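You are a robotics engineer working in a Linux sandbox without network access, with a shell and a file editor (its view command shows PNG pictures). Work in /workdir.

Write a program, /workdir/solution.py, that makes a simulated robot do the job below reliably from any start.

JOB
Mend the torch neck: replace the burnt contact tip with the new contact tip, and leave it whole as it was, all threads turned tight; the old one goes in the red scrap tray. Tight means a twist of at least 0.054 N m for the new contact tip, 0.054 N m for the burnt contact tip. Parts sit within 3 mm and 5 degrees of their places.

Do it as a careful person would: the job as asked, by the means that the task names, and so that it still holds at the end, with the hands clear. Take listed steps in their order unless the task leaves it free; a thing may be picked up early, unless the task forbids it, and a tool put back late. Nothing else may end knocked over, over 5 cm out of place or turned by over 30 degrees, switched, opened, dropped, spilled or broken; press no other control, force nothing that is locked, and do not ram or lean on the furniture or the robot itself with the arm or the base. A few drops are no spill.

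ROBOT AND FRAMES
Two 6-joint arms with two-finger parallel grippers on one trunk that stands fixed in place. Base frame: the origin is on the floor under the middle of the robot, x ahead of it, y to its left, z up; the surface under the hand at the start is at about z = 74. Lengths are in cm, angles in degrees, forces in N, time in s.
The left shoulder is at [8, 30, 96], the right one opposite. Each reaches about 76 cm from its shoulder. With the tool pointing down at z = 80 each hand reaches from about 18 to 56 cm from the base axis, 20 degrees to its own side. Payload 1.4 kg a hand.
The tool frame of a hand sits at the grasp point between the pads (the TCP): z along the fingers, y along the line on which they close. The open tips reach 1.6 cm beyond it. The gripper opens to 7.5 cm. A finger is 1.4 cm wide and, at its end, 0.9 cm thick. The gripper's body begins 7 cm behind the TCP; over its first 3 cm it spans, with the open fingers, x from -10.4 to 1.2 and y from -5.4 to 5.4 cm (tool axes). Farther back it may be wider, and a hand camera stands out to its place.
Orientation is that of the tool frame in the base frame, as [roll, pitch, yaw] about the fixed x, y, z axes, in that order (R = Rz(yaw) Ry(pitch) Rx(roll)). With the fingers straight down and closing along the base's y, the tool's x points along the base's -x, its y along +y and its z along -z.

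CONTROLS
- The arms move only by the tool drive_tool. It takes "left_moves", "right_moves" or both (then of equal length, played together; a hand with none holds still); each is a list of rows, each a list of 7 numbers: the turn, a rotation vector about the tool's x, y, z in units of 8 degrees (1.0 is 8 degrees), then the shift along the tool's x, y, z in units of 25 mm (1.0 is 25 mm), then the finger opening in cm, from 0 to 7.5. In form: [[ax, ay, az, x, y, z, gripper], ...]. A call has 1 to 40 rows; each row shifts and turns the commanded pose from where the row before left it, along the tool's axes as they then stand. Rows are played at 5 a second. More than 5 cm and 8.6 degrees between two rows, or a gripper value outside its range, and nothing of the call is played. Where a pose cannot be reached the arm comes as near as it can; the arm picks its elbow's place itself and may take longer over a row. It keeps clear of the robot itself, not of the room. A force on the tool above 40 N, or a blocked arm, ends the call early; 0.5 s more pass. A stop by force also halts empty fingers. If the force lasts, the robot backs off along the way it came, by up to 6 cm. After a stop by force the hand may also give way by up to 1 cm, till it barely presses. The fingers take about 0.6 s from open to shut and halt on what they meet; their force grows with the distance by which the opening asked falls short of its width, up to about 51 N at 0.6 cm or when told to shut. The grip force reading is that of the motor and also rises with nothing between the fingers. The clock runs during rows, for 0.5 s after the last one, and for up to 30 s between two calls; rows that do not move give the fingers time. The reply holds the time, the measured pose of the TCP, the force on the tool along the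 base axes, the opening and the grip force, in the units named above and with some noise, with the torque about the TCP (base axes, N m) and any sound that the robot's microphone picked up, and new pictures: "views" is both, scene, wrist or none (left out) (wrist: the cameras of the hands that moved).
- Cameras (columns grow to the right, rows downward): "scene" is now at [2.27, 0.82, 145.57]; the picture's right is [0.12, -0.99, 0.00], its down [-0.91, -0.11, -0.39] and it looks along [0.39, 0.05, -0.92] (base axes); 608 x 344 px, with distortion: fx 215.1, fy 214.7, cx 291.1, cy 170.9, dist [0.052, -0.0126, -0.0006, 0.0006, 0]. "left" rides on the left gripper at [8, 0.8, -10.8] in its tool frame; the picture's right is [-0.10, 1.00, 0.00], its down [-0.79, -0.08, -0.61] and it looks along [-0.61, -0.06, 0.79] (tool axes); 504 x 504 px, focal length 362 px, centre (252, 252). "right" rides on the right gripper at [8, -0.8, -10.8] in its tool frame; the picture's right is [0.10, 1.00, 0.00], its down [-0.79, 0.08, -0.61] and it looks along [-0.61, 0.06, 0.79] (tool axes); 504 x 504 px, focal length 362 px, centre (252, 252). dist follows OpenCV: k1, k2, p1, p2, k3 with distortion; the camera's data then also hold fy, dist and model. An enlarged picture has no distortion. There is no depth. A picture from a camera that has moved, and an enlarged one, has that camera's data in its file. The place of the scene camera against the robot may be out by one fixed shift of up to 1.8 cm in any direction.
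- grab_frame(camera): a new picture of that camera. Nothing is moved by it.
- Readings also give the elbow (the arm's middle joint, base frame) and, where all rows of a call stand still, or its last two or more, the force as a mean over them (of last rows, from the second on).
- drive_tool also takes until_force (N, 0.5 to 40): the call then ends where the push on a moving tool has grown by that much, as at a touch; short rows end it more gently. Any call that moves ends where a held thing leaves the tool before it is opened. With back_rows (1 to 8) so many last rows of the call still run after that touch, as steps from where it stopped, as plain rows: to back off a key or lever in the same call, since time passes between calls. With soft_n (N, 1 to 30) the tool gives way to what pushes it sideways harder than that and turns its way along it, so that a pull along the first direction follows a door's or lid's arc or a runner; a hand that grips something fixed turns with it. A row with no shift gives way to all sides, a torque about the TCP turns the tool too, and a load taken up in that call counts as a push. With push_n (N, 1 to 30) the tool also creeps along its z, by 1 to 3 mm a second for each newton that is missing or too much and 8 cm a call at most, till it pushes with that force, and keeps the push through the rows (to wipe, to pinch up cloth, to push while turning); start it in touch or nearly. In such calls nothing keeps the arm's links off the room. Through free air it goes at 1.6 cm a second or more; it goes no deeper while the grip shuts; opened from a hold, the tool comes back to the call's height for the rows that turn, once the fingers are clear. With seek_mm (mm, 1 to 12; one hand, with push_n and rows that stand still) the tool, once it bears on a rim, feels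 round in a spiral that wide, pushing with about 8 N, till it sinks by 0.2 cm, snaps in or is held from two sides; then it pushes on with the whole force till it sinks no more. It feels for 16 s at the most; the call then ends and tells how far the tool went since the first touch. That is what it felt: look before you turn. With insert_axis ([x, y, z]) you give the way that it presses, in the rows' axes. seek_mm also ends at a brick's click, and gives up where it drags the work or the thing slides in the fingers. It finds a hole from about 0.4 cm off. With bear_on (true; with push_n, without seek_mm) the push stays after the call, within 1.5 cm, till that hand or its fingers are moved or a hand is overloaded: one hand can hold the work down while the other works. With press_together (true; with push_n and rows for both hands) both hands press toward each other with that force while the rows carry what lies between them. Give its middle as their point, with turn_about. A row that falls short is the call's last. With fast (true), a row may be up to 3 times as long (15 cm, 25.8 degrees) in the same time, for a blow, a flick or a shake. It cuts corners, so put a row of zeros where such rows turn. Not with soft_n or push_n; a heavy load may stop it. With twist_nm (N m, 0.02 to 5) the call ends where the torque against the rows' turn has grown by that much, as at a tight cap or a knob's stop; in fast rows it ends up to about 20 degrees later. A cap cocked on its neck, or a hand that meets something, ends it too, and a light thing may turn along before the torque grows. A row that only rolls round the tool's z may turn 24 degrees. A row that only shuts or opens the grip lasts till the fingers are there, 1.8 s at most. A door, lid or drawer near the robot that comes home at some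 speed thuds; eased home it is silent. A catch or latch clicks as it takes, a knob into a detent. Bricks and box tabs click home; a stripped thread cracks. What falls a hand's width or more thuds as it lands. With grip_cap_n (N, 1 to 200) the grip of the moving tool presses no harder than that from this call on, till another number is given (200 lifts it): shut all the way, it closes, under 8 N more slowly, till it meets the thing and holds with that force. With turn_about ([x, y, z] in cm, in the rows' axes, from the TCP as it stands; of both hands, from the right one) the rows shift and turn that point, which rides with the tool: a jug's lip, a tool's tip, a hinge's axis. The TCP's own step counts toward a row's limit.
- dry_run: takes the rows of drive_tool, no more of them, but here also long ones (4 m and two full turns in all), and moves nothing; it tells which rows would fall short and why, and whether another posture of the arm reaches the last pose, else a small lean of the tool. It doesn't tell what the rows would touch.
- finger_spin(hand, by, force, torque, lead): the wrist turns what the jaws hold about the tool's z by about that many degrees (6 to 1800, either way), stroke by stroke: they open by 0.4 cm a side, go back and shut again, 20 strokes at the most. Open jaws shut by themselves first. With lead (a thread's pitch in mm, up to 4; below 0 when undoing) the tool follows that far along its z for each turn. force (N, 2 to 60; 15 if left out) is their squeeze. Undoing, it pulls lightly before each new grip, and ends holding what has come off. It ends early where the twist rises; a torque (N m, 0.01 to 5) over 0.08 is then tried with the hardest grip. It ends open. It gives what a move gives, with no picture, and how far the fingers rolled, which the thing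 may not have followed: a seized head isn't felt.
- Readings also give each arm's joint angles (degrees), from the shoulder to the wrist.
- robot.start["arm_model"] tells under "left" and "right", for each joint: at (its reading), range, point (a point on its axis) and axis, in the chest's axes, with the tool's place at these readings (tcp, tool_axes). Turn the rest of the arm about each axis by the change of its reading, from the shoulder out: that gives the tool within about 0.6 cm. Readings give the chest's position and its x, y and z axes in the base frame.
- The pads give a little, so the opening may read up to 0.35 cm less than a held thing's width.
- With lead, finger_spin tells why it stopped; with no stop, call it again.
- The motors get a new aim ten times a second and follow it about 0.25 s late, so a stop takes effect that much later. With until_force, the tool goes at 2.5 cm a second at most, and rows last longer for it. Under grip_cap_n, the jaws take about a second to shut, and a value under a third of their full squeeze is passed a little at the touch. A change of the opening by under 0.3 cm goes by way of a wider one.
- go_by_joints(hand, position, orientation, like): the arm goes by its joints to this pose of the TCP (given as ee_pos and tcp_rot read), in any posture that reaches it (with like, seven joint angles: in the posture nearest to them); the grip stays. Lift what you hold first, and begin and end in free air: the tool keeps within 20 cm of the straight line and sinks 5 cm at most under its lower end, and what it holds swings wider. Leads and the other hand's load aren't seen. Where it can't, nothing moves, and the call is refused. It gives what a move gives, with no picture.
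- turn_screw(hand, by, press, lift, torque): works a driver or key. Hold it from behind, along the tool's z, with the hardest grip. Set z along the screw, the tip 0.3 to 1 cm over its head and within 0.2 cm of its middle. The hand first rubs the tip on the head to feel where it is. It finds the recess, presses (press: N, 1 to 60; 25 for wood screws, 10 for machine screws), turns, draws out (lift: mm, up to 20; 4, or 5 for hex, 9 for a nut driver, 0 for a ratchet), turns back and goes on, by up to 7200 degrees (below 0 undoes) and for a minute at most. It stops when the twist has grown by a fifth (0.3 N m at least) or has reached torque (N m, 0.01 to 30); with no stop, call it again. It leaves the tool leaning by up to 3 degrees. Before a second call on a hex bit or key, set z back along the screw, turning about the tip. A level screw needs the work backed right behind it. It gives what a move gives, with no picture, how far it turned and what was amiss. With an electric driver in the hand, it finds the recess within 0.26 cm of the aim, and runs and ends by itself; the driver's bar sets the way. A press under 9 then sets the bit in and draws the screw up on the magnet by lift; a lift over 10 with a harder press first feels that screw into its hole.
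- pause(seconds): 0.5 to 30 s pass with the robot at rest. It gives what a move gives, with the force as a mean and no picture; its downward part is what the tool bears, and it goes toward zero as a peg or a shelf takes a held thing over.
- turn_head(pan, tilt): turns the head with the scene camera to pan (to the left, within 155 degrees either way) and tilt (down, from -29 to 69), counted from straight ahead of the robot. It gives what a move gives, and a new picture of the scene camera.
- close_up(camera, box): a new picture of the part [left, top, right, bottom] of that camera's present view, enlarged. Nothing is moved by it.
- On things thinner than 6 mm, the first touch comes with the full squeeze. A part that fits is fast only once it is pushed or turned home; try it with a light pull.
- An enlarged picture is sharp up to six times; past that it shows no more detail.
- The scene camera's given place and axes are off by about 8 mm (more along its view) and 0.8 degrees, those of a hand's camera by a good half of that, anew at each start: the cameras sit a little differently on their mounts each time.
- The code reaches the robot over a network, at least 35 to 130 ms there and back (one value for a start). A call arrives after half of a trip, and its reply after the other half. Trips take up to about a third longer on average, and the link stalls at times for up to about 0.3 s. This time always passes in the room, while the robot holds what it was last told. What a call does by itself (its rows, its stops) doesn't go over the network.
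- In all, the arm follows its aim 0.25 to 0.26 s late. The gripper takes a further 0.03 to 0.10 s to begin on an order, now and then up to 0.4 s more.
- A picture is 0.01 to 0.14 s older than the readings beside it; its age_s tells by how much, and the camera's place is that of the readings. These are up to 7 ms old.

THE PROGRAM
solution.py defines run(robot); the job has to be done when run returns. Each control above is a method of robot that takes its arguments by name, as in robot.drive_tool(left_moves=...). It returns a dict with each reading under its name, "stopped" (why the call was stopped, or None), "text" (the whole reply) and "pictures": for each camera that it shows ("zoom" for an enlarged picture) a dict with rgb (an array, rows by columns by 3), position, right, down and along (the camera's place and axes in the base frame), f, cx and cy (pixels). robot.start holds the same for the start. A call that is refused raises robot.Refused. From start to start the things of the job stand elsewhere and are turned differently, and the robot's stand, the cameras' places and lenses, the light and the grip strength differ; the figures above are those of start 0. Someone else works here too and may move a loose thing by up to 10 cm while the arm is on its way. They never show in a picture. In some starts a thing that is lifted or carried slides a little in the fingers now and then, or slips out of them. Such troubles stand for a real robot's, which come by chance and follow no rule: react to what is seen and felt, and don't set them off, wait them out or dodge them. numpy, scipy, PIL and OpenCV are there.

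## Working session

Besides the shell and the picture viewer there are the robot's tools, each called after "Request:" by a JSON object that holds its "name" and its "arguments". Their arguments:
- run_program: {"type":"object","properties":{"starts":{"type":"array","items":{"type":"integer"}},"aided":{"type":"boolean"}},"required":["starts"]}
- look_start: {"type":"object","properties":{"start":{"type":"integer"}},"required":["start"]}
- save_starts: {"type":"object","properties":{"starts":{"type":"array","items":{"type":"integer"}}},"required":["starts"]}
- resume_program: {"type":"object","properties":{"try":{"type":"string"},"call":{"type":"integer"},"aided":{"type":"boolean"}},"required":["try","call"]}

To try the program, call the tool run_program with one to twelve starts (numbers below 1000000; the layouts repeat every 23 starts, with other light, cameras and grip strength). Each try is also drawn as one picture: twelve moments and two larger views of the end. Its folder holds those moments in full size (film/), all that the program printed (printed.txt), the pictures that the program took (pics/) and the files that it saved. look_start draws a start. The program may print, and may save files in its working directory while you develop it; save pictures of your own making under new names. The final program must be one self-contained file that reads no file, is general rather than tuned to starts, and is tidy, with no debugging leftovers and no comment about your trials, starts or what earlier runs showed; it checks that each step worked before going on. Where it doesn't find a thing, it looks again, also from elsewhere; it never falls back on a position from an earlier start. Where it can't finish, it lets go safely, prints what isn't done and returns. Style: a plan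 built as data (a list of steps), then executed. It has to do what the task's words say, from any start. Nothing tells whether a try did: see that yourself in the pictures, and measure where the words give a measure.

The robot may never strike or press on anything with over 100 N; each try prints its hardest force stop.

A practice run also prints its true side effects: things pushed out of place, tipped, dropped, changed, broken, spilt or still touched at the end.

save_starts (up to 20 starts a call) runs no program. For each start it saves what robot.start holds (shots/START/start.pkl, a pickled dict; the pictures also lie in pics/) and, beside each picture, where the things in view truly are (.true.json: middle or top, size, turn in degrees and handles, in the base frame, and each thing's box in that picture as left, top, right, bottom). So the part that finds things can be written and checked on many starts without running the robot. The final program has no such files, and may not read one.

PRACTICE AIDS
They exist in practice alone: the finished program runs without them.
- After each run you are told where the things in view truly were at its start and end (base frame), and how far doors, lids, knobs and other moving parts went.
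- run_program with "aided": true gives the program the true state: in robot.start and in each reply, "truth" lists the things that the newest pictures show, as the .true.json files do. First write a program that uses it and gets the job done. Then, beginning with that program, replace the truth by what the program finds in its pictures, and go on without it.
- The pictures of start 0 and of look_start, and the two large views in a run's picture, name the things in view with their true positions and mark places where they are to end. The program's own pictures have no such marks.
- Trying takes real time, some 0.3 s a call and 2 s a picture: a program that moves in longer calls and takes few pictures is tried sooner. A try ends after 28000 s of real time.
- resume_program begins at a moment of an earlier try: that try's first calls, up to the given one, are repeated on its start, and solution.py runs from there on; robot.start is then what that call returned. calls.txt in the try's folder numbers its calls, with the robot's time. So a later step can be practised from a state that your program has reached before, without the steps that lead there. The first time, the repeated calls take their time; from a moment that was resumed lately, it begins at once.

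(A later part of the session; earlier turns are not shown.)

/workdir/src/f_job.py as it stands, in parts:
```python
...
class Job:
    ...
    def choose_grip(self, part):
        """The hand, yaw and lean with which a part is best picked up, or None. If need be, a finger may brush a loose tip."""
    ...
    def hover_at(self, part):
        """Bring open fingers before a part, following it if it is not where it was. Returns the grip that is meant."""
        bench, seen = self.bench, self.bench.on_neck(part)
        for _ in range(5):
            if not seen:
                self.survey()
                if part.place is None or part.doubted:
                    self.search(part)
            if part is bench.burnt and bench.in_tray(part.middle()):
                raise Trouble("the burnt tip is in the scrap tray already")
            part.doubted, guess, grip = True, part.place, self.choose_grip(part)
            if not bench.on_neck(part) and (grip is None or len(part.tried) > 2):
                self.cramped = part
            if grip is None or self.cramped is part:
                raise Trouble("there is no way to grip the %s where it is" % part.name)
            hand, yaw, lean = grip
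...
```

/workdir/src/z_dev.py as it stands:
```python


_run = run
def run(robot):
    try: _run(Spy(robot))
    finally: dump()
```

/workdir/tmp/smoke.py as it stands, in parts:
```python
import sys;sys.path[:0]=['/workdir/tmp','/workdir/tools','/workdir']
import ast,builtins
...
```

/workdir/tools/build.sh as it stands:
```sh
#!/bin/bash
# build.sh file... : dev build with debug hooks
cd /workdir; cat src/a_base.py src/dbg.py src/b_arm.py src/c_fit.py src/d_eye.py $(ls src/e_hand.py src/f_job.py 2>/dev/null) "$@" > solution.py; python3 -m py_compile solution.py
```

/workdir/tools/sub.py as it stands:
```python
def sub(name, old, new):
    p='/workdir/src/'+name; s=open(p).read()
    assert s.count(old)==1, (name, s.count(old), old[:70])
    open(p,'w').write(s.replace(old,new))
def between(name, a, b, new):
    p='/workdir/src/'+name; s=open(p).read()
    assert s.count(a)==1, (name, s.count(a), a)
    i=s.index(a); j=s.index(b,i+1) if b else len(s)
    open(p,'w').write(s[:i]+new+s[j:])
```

Request:
{"name": "run_program", "arguments": {"starts": [276,277,279,280,281,282,284,285,289,296,297,298], "aided": true}}

```text
start 276: the program ran to its end; ended at 867 s after 429 calls; force stops 0; side effects: none; picture: runs/046_start276/film.png
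truly, at the start (base frame, cm): new contact tip middle [52.5, -8.3, 76.1], turned -7.0 degrees; gas nozzle middle [44.9, -8.0, 87.9], turned -90.0 degrees; red scrap tray top [34.4, 11.0, 74.4], turned 90.0 degrees; yellow plug middle [37.0, 45.5, 74.7], turned 0.0 degrees; blue plug middle [44.8, 45.1, 74.7], turned 0.0 degrees; red plug middle [40.9, 47.7, 74.7], turned 0.0 degrees; green plug middle [29.2, 44.7, 74.7], turned 0.0 degrees; black plug middle [33.1, 47.1, 74.7], turned 0.0 degrees; red scrap tray middle [34.4, 11.0, 75.4], turned -90.0 degrees; leaflet middle [66.0, 0.5, 87.3], turned -91.0 degrees
truly, at the end (base frame, cm): new contact tip middle [44.9, -8.0, 88.9], turned 58.0 degrees; gas nozzle middle [44.9, -8.0, 87.9], turned -91.0 degrees; red scrap tray top [34.4, 11.0, 74.4], turned 90.0 degrees; green plug middle [29.2, 44.7, 74.7], turned 0.0 degrees; black plug middle [33.1, 47.1, 74.7], turned 0.0 degrees; yellow plug middle [37.0, 45.5, 74.7], turned 0.0 degrees; red plug middle [40.9, 47.7, 74.7], turned 0.0 degrees; blue plug middle [44.8, 45.1, 74.7], turned 0.0 degrees; red scrap tray middle [34.4, 11.0, 75.4], turned -90.0 degrees
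Done: the new tip is tight, the nozzle is on, and the burnt tip is in the scrap tray.

start 277: the program ran to its end; ended at 848 s after 409 calls; force stops 0; side effects: none; picture: runs/046_start277/film.png
truly, at the start (base frame, cm): new contact tip middle [47.4, -21.2, 76.1], turned -42.0 degrees; gas nozzle middle [44.9, -3.0, 87.9], turned -90.0 degrees; red scrap tray top [34.4, 16.0, 74.4], turned 90.0 degrees; red scrap tray middle [34.4, 16.0, 75.4], turned -90.0 degrees; yellow plug middle [37.0, 50.5, 74.7], turned 0.0 degrees; blue plug middle [44.8, 50.1, 74.7], turned 0.0 degrees; green plug middle [29.2, 49.7, 74.7], turned 0.0 degrees; red plug middle [40.9, 52.7, 74.7], turned 0.0 degrees; black plug middle [33.1, 52.1, 74.7], turned 0.0 degrees; leaflet middle [63.6, -4.1, 87.3], turned -89.0 degrees
truly, at the end (base frame, cm): new contact tip middle [44.9, -3.0, 88.9], turned 49.0 degrees; gas nozzle middle [44.9, -3.0, 87.9], turned -86.0 degrees; burnt contact tip middle [34.6, 17.2, 76.5], turned -12.0 degrees; red scrap tray top [34.4, 16.0, 74.4], turned 90.0 degrees; green plug middle [29.2, 49.7, 74.7], turned 0.0 degrees; black plug middle [33.1, 52.1, 74.7], turned 0.0 degrees; yellow plug middle [37.0, 50.5, 74.7], turned 0.0 degrees; red plug middle [40.9, 52.7, 74.7], turned 0.0 degrees; blue plug middle [44.8, 50.1, 74.7], turned 0.0 degrees; red scrap tray middle [34.4, 16.0, 75.4], turned -90.0 degrees
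Done: the new tip is tight, the nozzle is on, and the burnt tip is in the scrap tray.

start 279: the program ran to its end; ended at 841 s after 421 calls; force stops 0; side effects: none; picture: runs/046_start279/film.png
truly, at the start (base frame, cm): new contact tip middle [62.4, 7.8, 76.1], turned -151.0 degrees; gas nozzle middle [44.9, 7.0, 87.9], turned -90.0 degrees; red scrap tray top [36.6, 4.9, 74.4], turned 49.0 degrees; red scrap tray middle [36.6, 4.9, 75.4], turned -131.0 degrees; blue plug middle [44.8, 60.1, 74.7], turned 0.0 degrees; yellow plug middle [37.0, 60.5, 74.7], turned 0.0 degrees; red plug middle [40.9, 62.7, 74.7], turned 0.0 degrees; black plug middle [33.1, 62.1, 74.7], turned 0.0 degrees
truly, at the end (base frame, cm): new contact tip middle [44.9, 7.0, 88.9], turned -81.0 degrees; gas nozzle middle [44.9, 7.0, 87.9], turned -99.0 degrees; red scrap tray top [36.6, 4.9, 74.4], turned 49.0 degrees; green plug middle [29.2, 59.7, 74.7], turned 0.0 degrees; yellow plug middle [37.0, 60.5, 74.7], turned 0.0 degrees; black plug middle [33.1, 62.1, 74.7], turned 0.0 degrees; red plug middle [40.9, 62.7, 74.7], turned 0.0 degrees; red scrap tray middle [36.6, 4.9, 75.4], turned -131.0 degrees
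Done: the new tip is tight, the nozzle is on, and the burnt tip is in the scrap tray.

start 280: the program ran to its end; ended at 822 s after 416 calls; force stops 0; side effects: none; picture: runs/046_start280/film.png
truly, at the start (base frame, cm): new contact tip middle [51.0, 7.6, 76.1], turned 132.0 degrees; gas nozzle middle [48.0, 1.3, 87.9], turned -45.0 degrees; red scrap tray top [48.2, -10.9, 74.4], turned 83.0 degrees; leaflet middle [62.7, 32.5, 87.3], turned -35.0 degrees; red scrap tray middle [48.2, -10.9, 75.4], turned -97.0 degrees
truly, at the end (base frame, cm): new contact tip middle [48.0, 1.3, 88.9], turned -114.0 degrees; gas nozzle middle [48.0, 1.4, 87.9], turned -45.0 degrees; burnt contact tip middle [48.8, -11.4, 76.5], turned -2.0 degrees; red scrap tray top [48.2, -10.9, 74.4], turned 83.0 degrees; leaflet middle [62.7, 32.5, 87.3], turned -35.0 degrees; red scrap tray middle [48.2, -10.9, 75.4], turned -97.0 degrees
Done: the new tip is tight, the nozzle is on, and the burnt tip is in the scrap tray.

start 281: the program ran to its end; ended at 866 s after 432 calls; force stops 0; side effects: none; picture: runs/046_start281/film.png
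truly, at the start (base frame, cm): new contact tip middle [29.3, -9.8, 76.1], turned 148.0 degrees; gas nozzle middle [44.9, -3.0, 87.9], turned -90.0 degrees; red scrap tray top [34.4, 16.0, 74.4], turned 90.0 degrees; red scrap tray middle [34.4, 16.0, 75.4], turned -90.0 degrees; yellow plug middle [37.0, 50.5, 74.7], turned 0.0 degrees; blue plug middle [44.8, 50.1, 74.7], turned 0.0 degrees; red plug middle [40.9, 52.7, 74.7], turned 0.0 degrees; leaflet middle [74.5, -5.0, 87.3], turned -79.0 degrees
truly, at the end (base frame, cm): new contact tip middle [44.9, -3.0, 88.9], turned -138.0 degrees; gas nozzle middle [44.9, -3.0, 87.9], turned -86.0 degrees; burnt contact tip middle [35.8, 14.9, 75.0], turned 64.0 degrees; red scrap tray top [34.4, 16.0, 74.4], turned 90.0 degrees; green plug middle [29.2, 49.7, 74.7], turned 0.0 degrees; black plug middle [33.1, 52.1, 74.7], turned 0.0 degrees; yellow plug middle [37.0, 50.5, 74.7], turned 0.0 degrees; red plug middle [40.9, 52.7, 74.7], turned 0.0 degrees; blue plug middle [44.8, 50.1, 74.7], turned 0.0 degrees; red scrap tray middle [34.4, 16.0, 75.4], turned -90.0 degrees
Trouble: there is no way to grip the new tip where it is
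Done: the new tip is tight, the nozzle is on, and the burnt tip is in the scrap tray.

start 282: the program ran to its end; ended at 781 s after 395 calls; force stops 0; side effects: none; picture: runs/046_start282/film.png
truly, at the start (base frame, cm): new contact tip middle [49.4, -21.4, 76.1], turned 2.0 degrees; gas nozzle middle [44.9, -13.0, 87.9], turned -90.0 degrees; red scrap tray top [34.4, 6.0, 74.4], turned 90.0 degrees; yellow plug middle [37.0, 40.5, 74.7], turned 0.0 degrees; blue plug middle [44.8, 40.1, 74.7], turned 0.0 degrees; red plug middle [40.9, 42.7, 74.7], turned 0.0 degrees; black plug middle [33.1, 42.1, 74.7], turned 0.0 degrees; green plug middle [29.2, 39.7, 74.7], turned 0.0 degrees; red scrap tray middle [34.4, 6.0, 75.4], turned -90.0 degrees; leaflet middle [74.3, -3.8, 87.3], turned -74.0 degrees
truly, at the end (base frame, cm): new contact tip middle [44.9, -13.0, 88.9], turned 77.0 degrees; gas nozzle middle [44.9, -13.0, 87.9], turned -149.0 degrees; burnt contact tip middle [34.7, 6.2, 76.5], turned -119.0 degrees; red scrap tray top [34.4, 6.0, 74.4], turned 90.0 degrees; green plug middle [29.2, 39.7, 74.7], turned 0.0 degrees; black plug middle [33.1, 42.1, 74.7], turned 0.0 degrees; yellow plug middle [37.0, 40.5, 74.7], turned 0.0 degrees; red plug middle [40.9, 42.7, 74.7], turned 0.0 degrees; blue plug middle [44.8, 40.1, 74.7], turned 0.0 degrees; red scrap tray middle [34.4, 6.0, 75.4], turned -90.0 degrees
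Done: the new tip is tight, the nozzle is on, and the burnt tip is in the scrap tray.

start 284: the program ran to its end; ended at 857 s after 424 calls; force stops 0; side effects: none; picture: runs/046_start284/film.png
truly, at the start (base frame, cm): new contact tip middle [38.5, -1.2, 76.1], turned 35.0 degrees; gas nozzle middle [39.9, 2.0, 87.9], turned -90.0 degrees; red scrap tray top [29.4, 21.0, 74.4], turned 90.0 degrees; red scrap tray middle [29.4, 21.0, 75.4], turned -90.0 degrees; leaflet middle [67.0, 3.0, 87.3], turned -71.0 degrees
truly, at the end (base frame, cm): new contact tip middle [39.9, 2.0, 88.9], turned 71.0 degrees; gas nozzle middle [39.9, 2.0, 87.9], turned -89.0 degrees; burnt contact tip middle [29.1, 21.3, 75.0], turned -27.0 degrees; red scrap tray top [29.4, 21.0, 74.4], turned 90.0 degrees; yellow plug middle [32.0, 55.5, 74.7], turned 0.0 degrees; green plug middle [24.2, 54.7, 74.7], turned 0.0 degrees; black plug middle [28.1, 57.1, 74.7], turned 0.0 degrees; blue plug middle [39.8, 55.1, 74.7], turned 0.0 degrees; red plug middle [35.9, 57.7, 74.7], turned 0.0 degrees; red scrap tray middle [29.4, 21.0, 75.4], turned -90.0 degrees
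Done: the new tip is tight, the nozzle is on, and the burnt tip is in the scrap tray.

start 285: the program ran to its end; ended at 839 s after 425 calls; force stops 0; side effects: none; picture: runs/046_start285/film.png
truly, at the start (base frame, cm): new contact tip middle [43.5, -4.9, 76.1], turned 59.0 degrees; gas nozzle middle [44.9, -3.0, 87.9], turned -90.0 degrees; red scrap tray top [34.4, 16.0, 74.4], turned 90.0 degrees; red scrap tray middle [34.4, 16.0, 75.4], turned -90.0 degrees; yellow plug middle [37.0, 50.5, 74.7], turned 0.0 degrees; blue plug middle [44.8, 50.1, 74.7], turned 0.0 degrees; green plug middle [29.2, 49.7, 74.7], turned 0.0 degrees; red plug middle [40.9, 52.7, 74.7], turned 0.0 degrees; black plug middle [33.1, 52.1, 74.7], turned 0.0 degrees; leaflet middle [73.2, -12.7, 87.3], turned -96.0 degrees
truly, at the end (base frame, cm): new contact tip middle [44.9, -3.0, 88.9], turned 89.0 degrees; gas nozzle middle [44.9, -3.0, 87.9], turned -81.0 degrees; burnt contact tip middle [35.3, 17.6, 76.5], turned -10.0 degrees; red scrap tray top [34.4, 16.0, 74.4], turned 90.0 degrees; green plug middle [29.2, 49.7, 74.7], turned 0.0 degrees; black plug middle [33.1, 52.1, 74.7], turned 0.0 degrees; yellow plug middle [37.0, 50.5, 74.7], turned 0.0 degrees; red plug middle [40.9, 52.7, 74.7], turned 0.0 degrees; blue plug middle [44.8, 50.1, 74.7], turned 0.0 degrees; red scrap tray middle [34.4, 16.0, 75.4], turned -90.0 degrees
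Done: the new tip is tight, the nozzle is on, and the burnt tip is in the scrap tray.

start 289: the program ran to its end; ended at 854 s after 421 calls; force stops 0; side effects: none; picture: runs/046_start289/film.png
truly, at the start (base frame, cm): new contact tip middle [34.3, -21.8, 76.1], turned -3.0 degrees; gas nozzle middle [39.9, -8.0, 87.9], turned -90.0 degrees; red scrap tray top [29.4, 11.0, 74.4], turned 90.0 degrees; blue plug middle [39.8, 45.1, 74.7], turned 0.0 degrees; yellow plug middle [32.0, 45.5, 74.7], turned 0.0 degrees; red plug middle [35.9, 47.7, 74.7], turned 0.0 degrees; black plug middle [28.1, 47.1, 74.7], turned 0.0 degrees; green plug middle [24.2, 44.7, 74.7], turned 0.0 degrees; red scrap tray middle [29.4, 11.0, 75.4], turned -90.0 degrees; leaflet middle [73.9, -1.3, 87.3], turned -97.0 degrees
truly, at the end (base frame, cm): new contact tip middle [39.9, -8.0, 88.9], turned 78.0 degrees; gas nozzle middle [39.9, -8.0, 87.9], turned 179.0 degrees; burnt contact tip middle [30.0, 11.6, 76.5], turned -5.0 degrees; red scrap tray top [29.4, 11.0, 74.4], turned 90.0 degrees; yellow plug middle [32.0, 45.5, 74.7], turned 0.0 degrees; green plug middle [24.2, 44.7, 74.7], turned 0.0 degrees; black plug middle [28.1, 47.1, 74.7], turned 0.0 degrees; red plug middle [35.9, 47.7, 74.7], turned 0.0 degrees; blue plug middle [39.8, 45.1, 74.7], turned 0.0 degrees; red scrap tray middle [29.4, 11.0, 75.4], turned -90.0 degrees
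Done: the new tip is tight, the nozzle is on, and the burnt tip is in the scrap tray.

start 296: the program ran to its end; ended at 774 s after 400 calls; force stops 0; side effects: none; picture: runs/046_start296/film.png
truly, at the start (base frame, cm): new contact tip middle [56.1, -24.9, 76.1], turned 20.0 degrees; gas nozzle middle [44.9, -13.0, 87.9], turned -90.0 degrees; red scrap tray top [34.4, 6.0, 74.4], turned 90.0 degrees; yellow plug middle [37.0, 40.5, 74.7], turned 0.0 degrees; blue plug middle [44.8, 40.1, 74.7], turned 0.0 degrees; red plug middle [40.9, 42.7, 74.7], turned 0.0 degrees; black plug middle [33.1, 42.1, 74.7], turned 0.0 degrees; green plug middle [29.2, 39.7, 74.7], turned 0.0 degrees; red scrap tray middle [34.4, 6.0, 75.4], turned -90.0 degrees; leaflet middle [67.1, -0.2, 87.3], turned -100.0 degrees
truly, at the end (base frame, cm): new contact tip middle [44.9, -13.0, 88.9], turned 99.0 degrees; gas nozzle middle [44.9, -13.0, 87.9], turned -97.0 degrees; burnt contact tip middle [35.1, 6.5, 76.5], turned -121.0 degrees; red scrap tray top [34.4, 6.0, 74.4], turned 90.0 degrees; green plug middle [29.2, 39.7, 74.7], turned 0.0 degrees; black plug middle [33.1, 42.1, 74.7], turned 0.0 degrees; yellow plug middle [37.0, 40.5, 74.7], turned 0.0 degrees; red plug middle [40.9, 42.7, 74.7], turned 0.0 degrees; blue plug middle [44.8, 40.1, 74.7], turned 0.0 degrees; red scrap tray middle [34.4, 6.0, 75.4], turned -90.0 degrees
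Done: the new tip is tight, the nozzle is on, and the burnt tip is in the scrap tray.

start 297: the program ran to its end; ended at 840 s after 426 calls; force stops 0; side effects: none; picture: runs/046_start297/film.png
truly, at the start (base frame, cm): new contact tip middle [41.5, -17.8, 76.1], turned 79.0 degrees; gas nozzle middle [43.8, -12.7, 87.9], turned -135.0 degrees; red scrap tray top [49.8, 8.2, 74.4], turned 45.0 degrees; red scrap tray middle [49.8, 8.2, 75.4], turned -135.0 degrees; leaflet middle [73.0, -27.6, 87.3], turned -135.0 degrees; green plug middle [69.9, 35.6, 74.7], turned -45.0 degrees; black plug middle [74.4, 34.6, 74.7], turned -45.0 degrees; yellow plug middle [76.0, 30.7, 74.7], turned -45.0 degrees; red plug middle [80.3, 29.5, 74.7], turned -45.0 degrees; blue plug middle [81.2, 24.9, 74.7], turned -45.0 degrees
truly, at the end (base frame, cm): new contact tip middle [43.8, -12.7, 88.9], turned 133.0 degrees; gas nozzle middle [43.8, -12.7, 87.9], turned -135.0 degrees; burnt contact tip middle [49.5, 8.1, 75.0], turned -50.0 degrees; red scrap tray top [49.8, 8.2, 74.4], turned 45.0 degrees; red scrap tray middle [49.8, 8.2, 75.4], turned -135.0 degrees
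Done: the new tip is tight, the nozzle is on, and the burnt tip is in the scrap tray.

start 298: the program ran to its end; ended at 795 s after 397 calls; force stops 0; side effects: none; picture: runs/046_start298/film.png
truly, at the start (base frame, cm): new contact tip middle [29.3, -5.8, 76.1], turned -14.0 degrees; gas nozzle middle [39.9, -3.0, 87.9], turned -90.0 degrees; blue plug middle [39.8, 50.1, 74.7], turned 0.0 degrees; yellow plug middle [32.0, 50.5, 74.7], turned 0.0 degrees; red plug middle [35.9, 52.7, 74.7], turned 0.0 degrees; red scrap tray middle [48.7, -6.0, 75.4], turned -165.0 degrees; leaflet middle [72.4, -4.1, 87.3], turned -94.0 degrees
truly, at the end (base frame, cm): new contact tip middle [39.9, -3.0, 88.9], turned 26.0 degrees; gas nozzle middle [39.9, -3.0, 87.9], turned -92.0 degrees; burnt contact tip middle [49.2, -5.6, 76.5], turned -47.0 degrees; red scrap tray top [48.7, -6.0, 74.4], turned 15.0 degrees; yellow plug middle [32.0, 50.5, 74.7], turned 0.0 degrees; green plug middle [24.2, 49.7, 74.7], turned 0.0 degrees; black plug middle [28.1, 52.1, 74.7], turned 0.0 degrees; blue plug middle [39.8, 50.1, 74.7], turned 0.0 degrees; red plug middle [35.9, 52.7, 74.7], turned 0.0 degrees
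Done: the new tip is tight, the nozzle is on, and the burnt tip is in the scrap tray.
```

```bash
cd /workdir; for d in runs/046*; do echo $d $(grep -E "push_power" $d/log.txt | sed -E 's/.*most=([0-9]+\.[0-9]).*lean=([0-9]+).*/push \1 lean \2/') $(grep "height name=nozzle" $d/log.txt | sed -E 's/.*height=(-?[0-9]\.[0-9]{2}).*lean=(.*)/h \1 tilt \2/') $(grep -c "settle" $d/log.txt) $(grep "TRUE burnt" $d/log.txt | tail -1 | cut -d' ' -f8-10) $(grep " stroke " $d/log.txt | tail -2 | sed -E 's/.*twist=(-?[0-9.]{4}).*/\1/'); done; echo; grep -n -B12 -A26 "no way to grip" runs/046_start281/log.txt | cut -c1-200; grep put_down runs/046_start281/log.txt
```

```text
runs/046_start276 push 32.6 lean 15 h -0.12 tilt [-0.66 -0.63] 36 [34.9, 11.6, 76.5] 0.15 0.19
runs/046_start277 push 28.9 lean 21 h -0.04 tilt [-0.95 -0.72] 36 [34.6, 17.2, 76.5] 0.14 0.17
runs/046_start279 push 31.8 lean 15 h -0.05 tilt [-0.86 0.67] 35 [36.7, 4.3, 76.5] 0.13 0.16
runs/046_start280 push 22.8 lean 21 h -0.09 tilt [-0.28 0.27] 36 [48.8, -11.4, 76.5] #337 t699 stroke twist=0.2 lag=[ 0.4 -1.4 1. -0.6 1.6 1.3] force=[-5. 2.4 0.1] moment=[ 0.12 -0.13 0.2 ] at=[-0.06 -0.05 4.28] o=1.01 #344 t718 stroke twist=0.1 lag=[ 0.6 -1.6 1.5 -1.5 0.9 1.3] force=[-3.6 1.8 -0.2] moment=[0.13 0.11 0.1 ] at=[-0.09 -0.44 4.16] o=1.04
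runs/046_start281 push 21.7 lean 21 h -0.06 tilt [-0.36 0.2 ] 37 [35.8, 14.9, 75.0] 0.18 0.17
runs/046_start282 push 20.5 lean 28 h -0.02 tilt [0.56 0.14] 33 [34.7, 6.3, 76.5] #328 t671 stroke twist=0.2 lag=[-0.2 -1.3 0.7 -0.7 -1.4 -1.7] force=[-3.4 -1.8 -0.2] moment=[ 0.21 -0.03 0.2 ] at=[-0.06 0.01 4.23] o=1.03 0.21
runs/046_start284 push 29.6 lean 15 h -0.03 tilt [-0.23 -0.64] 36 [29.1, 21.3, 75.0] 0.15 #365 t763 stroke twist=0.2 lag=[-0.3 -1.5 1. -0.9 -0.8 -1.9] force=[-2.4 -2.4 0.3] moment=[-0.02 0.01 0.2 ] at=[0.04 0.03 4.2 ] o=1.05
runs/046_start285 push 29.0 lean 14 h -0.03 tilt [-0.54 -0.44] 37 [35.3, 17.6, 76.5] 0.21 0.19
runs/046_start289 push 23.9 lean 30 h -0.00 tilt [-0.38 0.08] 37 [30.0, 11.6, 76.5] 0.21 0.19
runs/046_start296 push 36.0 lean 14 h -0.05 tilt [-0.59 -0.45] 34 [35.1, 6.5, 76.5] 0.19 0.15
runs/046_start297 push 35.1 lean 14 h -0.08 tilt [ 0.02 -1.41] 38 [49.5, 8.1, 75.0] 0.15 0.15
runs/046_start298 push 32.3 lean 15 h -0.09 tilt [-0.83 -0.27] 36 [49.2, -5.6, 76.5] 0.18 0.19

108-#183   TRUE burnt contact tip [34.8, 15.8, 80.4] tilt 16 yaw -22.0
109-#184 t360 tray tray=[35.75 16.25 90.  ] score=0.8553436398506165
110-#185   TRUE burnt contact tip [34.3, 15.7, 76.5] tilt 16 yaw -23.0
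111-#186 t362 tray tray=[35.75 16.25 90.  ] score=0.6925985217094421
112-#188   TRUE burnt contact tip [35.8, 14.9, 75.0] tilt 90 yaw 64.0
113-#190 t368 hand opening=3.23 t=368.4
114-#190 t368 tray tray=[35.75 16.25 90.  ] score=0.8717089295387268
115-#190 t368 STEP name=start the new tip in its thread
116-#192 t373 overview
117-#192 t373 tray tray=[36.25 16.5  90.  ] score=0.7538632750511169
118-#192 t373 survey name=nozzle likely=[(array([36.35, -1.39, 74.  ]), array([0., 0., 1.]), np.float64(0.83)), (array([75.53,  0.57, 74.  ]), array([0., 0., 1.]), np.float64(0.58)), (array([ 75.44, -
119-#192 t373 survey name=new tip likely=[(array([76.72,  0.58, 74.  ]), array([0., 0., 1.]), np.float64(0.7)), (array([30.97, -8.82, 74.  ]), array([0., 0., 1.]), np.float64(0.69)), (array([ 76.52, -
120:#192 t373 TROUBLE what=there is no way to grip the new tip where it is
121-#195 t382 overview
122-#195 t382 tray tray=[36.25 16.5  90.  ] score=0.752926230430603
123-#195 t382 survey name=nozzle likely=[(array([36.35, -1.39, 74.  ]), array([0., 0., 1.]), np.float64(0.83)), (array([75.5 ,  0.57, 74.  ]), array([0., 0., 1.]), np.float64(0.58)), (array([ 75.43, -
124-#195 t382 survey name=new tip likely=[(array([76.69,  0.58, 74.  ]), array([0., 0., 1.]), np.float64(0.69)), (array([30.97, -8.82, 74.  ]), array([0., 0., 1.]), np.float64(0.69)), (array([ 76.5 , 
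125-#195 t382 STEP name=make room to grip a cramped part
126-#198 t389 sight TIP q0.86 s0.93 room [30.41 -9.36 74.17] [-0.2  0.7] tool [-9.38 -0.73 11.01] [ 0.8 -0.3]
127-#198 t389 drag name=new tip hand=left middle=[30.4  -9.33 76.57] shift=[ 5.36 -4.5   0.  ] opening=2.7 z=[-0.2  -0.17 -0.97] y=[ 0.65 -0.76  0.  ] axis=[-0.    0.01  1.  ]
128-#205 t406 settle miss=[ 0.06 -0.02 -0.    0.34 -0.1  -0.65] tries=2
129-#207   TRUE new contact tip [34.6, -14.3, 76.3] tilt 1 yaw 147.0
130-#208   TRUE new contact tip [34.5, -14.2, 76.1] tilt 1 yaw 147.0
131-#210 t419 STEP name=start the new tip in its thread
132-#212 t427 overview
133-#212 t427 tray tray=[36.25 16.5  90.  ] score=0.7543797492980957
134-#212 t427 survey name=nozzle likely=[(array([36.36, -1.39, 74.  ]), array([0., 0., 1.]), np.float64(0.83)), (array([75.53,  0.57, 74.  ]), array([0., 0., 1.]), np.float64(0.58)), (array([ 75.43, -
135-#212 t427 survey name=new tip likely=[(array([ 36.15, -13.1 ,  74.  ]), array([0., 0., 1.]), np.float64(0.69)), (array([ 76.5 , -23.85,  74.  ]), array([0., 0., 1.]), np.float64(0.65)), (array([39
136-#215 t434 sight TIP q0.83 s0.94 room [ 35.82 -13.55  74.09] [-0.3  0.6] tool [-9.39 -0.52 11.  ] [ 1.1 -0.4]
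137-#215 t434 grip name=new tip hand=left yaw=0 lean=22
138-#219 t441 sight TIP q0.80 s0.95 room [ 35.58 -13.68  74.2 ] [0.1 0.2] tool [ 0.5  -0.57 10.86] [-20.9   0.4]
139-#222 t444 sight TIP q0.84 s0.93 room [ 35.56 -13.72  74.14] [0.1 0.2] tool [ 0.53 -0.18  6.57] [-20.8  -0.2]
140-#224 t447 sight TIP q0.85 s0.93 room [ 35.5  -13.77  74.1 ] [0.  0.4] tool [ 0.91 -0.34  3.12] [-21.2   0.2]
141-#226 t450 settle miss=[ 0.02  0.04  0.03  0.53 -0.97  0.11] tries=1
142-#227 t450 sight TIP q0.85 s0.93 room [ 35.5  -13.72  74.11] [0.1 0.2] tool [0.91 0.1  3.13] [-21.2  -0.9]
143-#230   TRUE new contact tip [34.3, -13.9, 77.5] tilt 1 yaw 147.0
144-#231   TRUE new contact tip [33.4, -12.5, 82.4] tilt 1 yaw 147.0
145-#232 t458 sight TIP q0.89 s0.89 room [ 34.32 -12.08  80.45] [0.5 0.7] tool [0.84 0.03 3.15] [-20.6  -0.3]
146-#233   TRUE new contact tip [45.0, -2.8, 92.1] tilt 1 yaw -146.0
#58 t74 put_down point=[35.91 -2.16 74.  ] yaw=-15 lean=22 bare=6.5 first=True
```

```bash
cd /workdir; python3 - <<'EOF'
import sys;sys.path.insert(0,'/workdir/tools')
from sub import sub
sub('f_job.py','''                if part.place is None or part.doubted:
''','''                if part.place is None or part.doubted or self.choose_grip(part) is None:
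''')
EOF
bash tools/build.sh src/z_dev.py; (cd tmp; python3 smoke.py; python3 mock.py 2>&1 | tail -5); bash tools/final.sh; (cd tmp; python3 smoke.py); diff bak/final_c9.py solution.py; awk 'length>135' solution.py; cp solution.py bak/final_c10.py; md5sum solution.py
```

```text
undefined set()
attrs {'tolist', 'astype', 'T'}
unused ['state', 'truth'] []
ok
Done: the new tip is tight, the nozzle is on, and the burnt tip is in the scrap tray.
146 calls
dragged to [-7.52 -8.04 -9.81]
dragged to [ 2.44 -5.62 -9.16]
moved to [-7.83 -1.66 -9.89]
  2020  13054 104997 solution.py
undefined set()
attrs {'tolist', 'astype', 'T'}
unused ['run'] []
ok
133a134
> LONGEST_LEAD = 10.8                                      # how far the commanded pose may lie beyond the hand in a push
342c343
<     def motions(self, point):
---
>     def motions(self, point, q=None):
344c345
<         tool, jacobian = self.chain(self.q)
---
>         tool, jacobian = self.chain(self.q if q is None else q)
352c353
<     def per_newton(self, point):
---
>     def per_newton(self, point, q):
354c355,359
<         return -self.motions(point)[2] / 100 / STIFFNESS
---
>         return -self.motions(point, q)[2] / 100 / STIFFNESS
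> 
>     def hardest_push(self, point, q):
>         """How hard a point of the tool can push straight down in a posture."""
>         return LONGEST_LEAD / np.linalg.norm(self.chain(q)[1][:3] @ np.radians(self.per_newton(point, q)))
702a708
> ROLLING_ROOM = 15.5    # how far from the bench's edge a part is best put down
726c732
<         self.turned = 0.0       # by how much it has been turned about the upright in putting it down
---
>         self.turned = 0.0       # by how much it has been turned about the upright by the hands
754a761,767
> def brink(bare):
>     """A map of how much too near each place is to the bench's edge for a part that may roll."""
>     top = (bare > 0).astype(np.uint8)
>     cv2.fillConvexPoly(top, cv2.convexHull(cv2.findNonZero(top)), 1)
>     return np.maximum(ROLLING_ROOM - cv2.distanceTransform(top, cv2.DIST_L2, 5) * MAP_CELL, 0)
> 
> 
1278a1292,1293
>         if self.part is not None:
>             self.part.turned += self.yaw() - self.gripped_at
1309c1324,1325
< LONGEST_LEAD = 10.8     # how far the commanded pose may lie beyond the hand in a push
---
> SNAP_PUSH = 18.5        # N: a hand that can push this hard gets the nozzle home
> MOST_LEAN = 3.2         # a nozzle that leans more than this is fitted anew
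1323a1340
>         self.refits = 0        # how often the nozzle has been pulled off again
1432,1433c1449,1451
<     def serves(self, hand, part, hold):
<         """Whether the hand could take a part, held so, to where it has to go."""
---
>     def serves(self, hand, part, tool):
>         """Whether the hand could take a part, gripped in this pose, to where it has to go."""
>         hold = part.place.moved(np.linalg.inv(tool))
1438c1456
<             return True
---
>             return not self.tight or (hand.calibrated and hand.hardest_push(hold.origin, hand.solve(tool)) > 1.15 * SNAP_PUSH)
1452c1470
<                 yield (hand, yaw, lean), self.serves(hand, part, part.place.moved(np.linalg.inv(tool)))
---
>                 yield (hand, yaw, lean), self.serves(hand, part, tool)
1481c1499
<                 if part.place is None or part.doubted:
---
>                 if part.place is None or part.doubted or self.choose_grip(part) is None:
1528a1547
>         edge = brink(bare)
1536c1555,1556
<             return 0.1 * np.linalg.norm(shift) + 0.2 * max(abs(self.hand.reach(point) - 37) - 7, 0) - free
---
>             stretch = max(abs(self.hand.reach(point) - 37) - 7, 0)
>             return 0.1 * np.linalg.norm(shift) + 0.2 * stretch + 0.2 * edge[tuple(cell_of(point))] - free
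1580a1601
>         edge = brink(bare)
1586c1607,1608
<             return 0.3 * np.linalg.norm((point - bench.neck)[:2]) + 0.2 * stretch - free - min(away, 5)
---
>             carry = np.linalg.norm((point - bench.neck)[:2])
>             return 0.3 * carry + 0.2 * stretch + 0.6 * edge[tuple(cell_of(point))] - free - min(away, 5)
1606d1627
<         part.turned += hand.yaw() - hand.gripped_at
1655,1656c1676,1678
<     def height_on_neck(self, part, expected):
<         """How high the foot of a part on the neck is, measured against the neck itself; None if it is not there."""
---
>     def seating(self, part, expected):
>         """How high the foot of a part on the neck is, measured against the neck itself, and how much the part leans.
>         Both are infinite if it is not there."""
1660c1682
<             return None
---
>             return math.inf, math.inf
1667c1689
<         return height if np.linalg.norm((middle - base)[:2]) < 0.7 else None
---
>         return (height, angle(found.axis, UP)) if np.linalg.norm((middle - base)[:2]) < 0.7 else (math.inf, math.inf)
1848c1870
<         if self.height_on_neck(new, MOUTH_HEIGHT - 0.4) is None:
---
>         if math.isinf(self.seating(new, MOUTH_HEIGHT - 0.4)[0]):
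1861,1862c1883
<                 height = self.height_on_neck(new, SEAT_HEIGHT)
<                 if height is not None and height < SEAT_HEIGHT + 0.2:
---
>                 if self.seating(new, SEAT_HEIGHT)[0] < SEAT_HEIGHT + 0.2:
1868c1889
<         """Set the nozzle over the holder. A hand that holds it from the side is too soft to push it home, and lets go."""
---
>         """Set the nozzle over the holder. A hand whose posture is too soft to push it home lets go."""
1875,1877c1896,1904
<         if lean_of(hand.hold) > 42:
<             hand.slide(upright(hand.hold, foot + 0.4 * UP, yaw), 0.25)
<             hand.let_go(HOVER)
---
>         if hand.hardest_push(hand.hold.origin, hand.q) < SNAP_PUSH:
>             self.leave_nozzle()
> 
>     def leave_nozzle(self):
>         """Leave the nozzle loose on the neck, to be gripped anew."""
>         hand = self.hand
>         hand.feel()
>         hand.slide(upright(hand.hold, self.bench.nozzle.place.origin + 0.4 * UP, hand.yaw()), 0.25)
>         hand.let_go(HOVER)
1879a1907
>         """Push till the nozzle snaps on, try it with a light pull, and see that it sits home and upright."""
1883a1912
>             hand.check_hold()
1887c1916
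<         pushes = [aims[-1] + force * hand.per_newton(hand.hold.origin) for force in range(2, 33, 2)]
---
>         pushes = [aims[-1] + force * hand.per_newton(hand.hold.origin, hand.q) for force in range(2, 33, 2)]
1896a1926
>             self.leave_nozzle()
1900,1901c1930,1931
<         height = self.height_on_neck(nozzle, 0)
<         if height is None or height > (0.25 if snapped else 0.12):
---
>         height, lean = self.seating(nozzle, 0)
>         if height > (0.25 if snapped else 0.12):
1902a1933,1936
>         if lean > MOST_LEAN and self.refits < 2:
>             self.refits += 1
>             self.fetch(nozzle)
>             raise Trouble("the nozzle snapped on askew")
e79848c0258185e17e24f9b9c75859e8  solution.py
```

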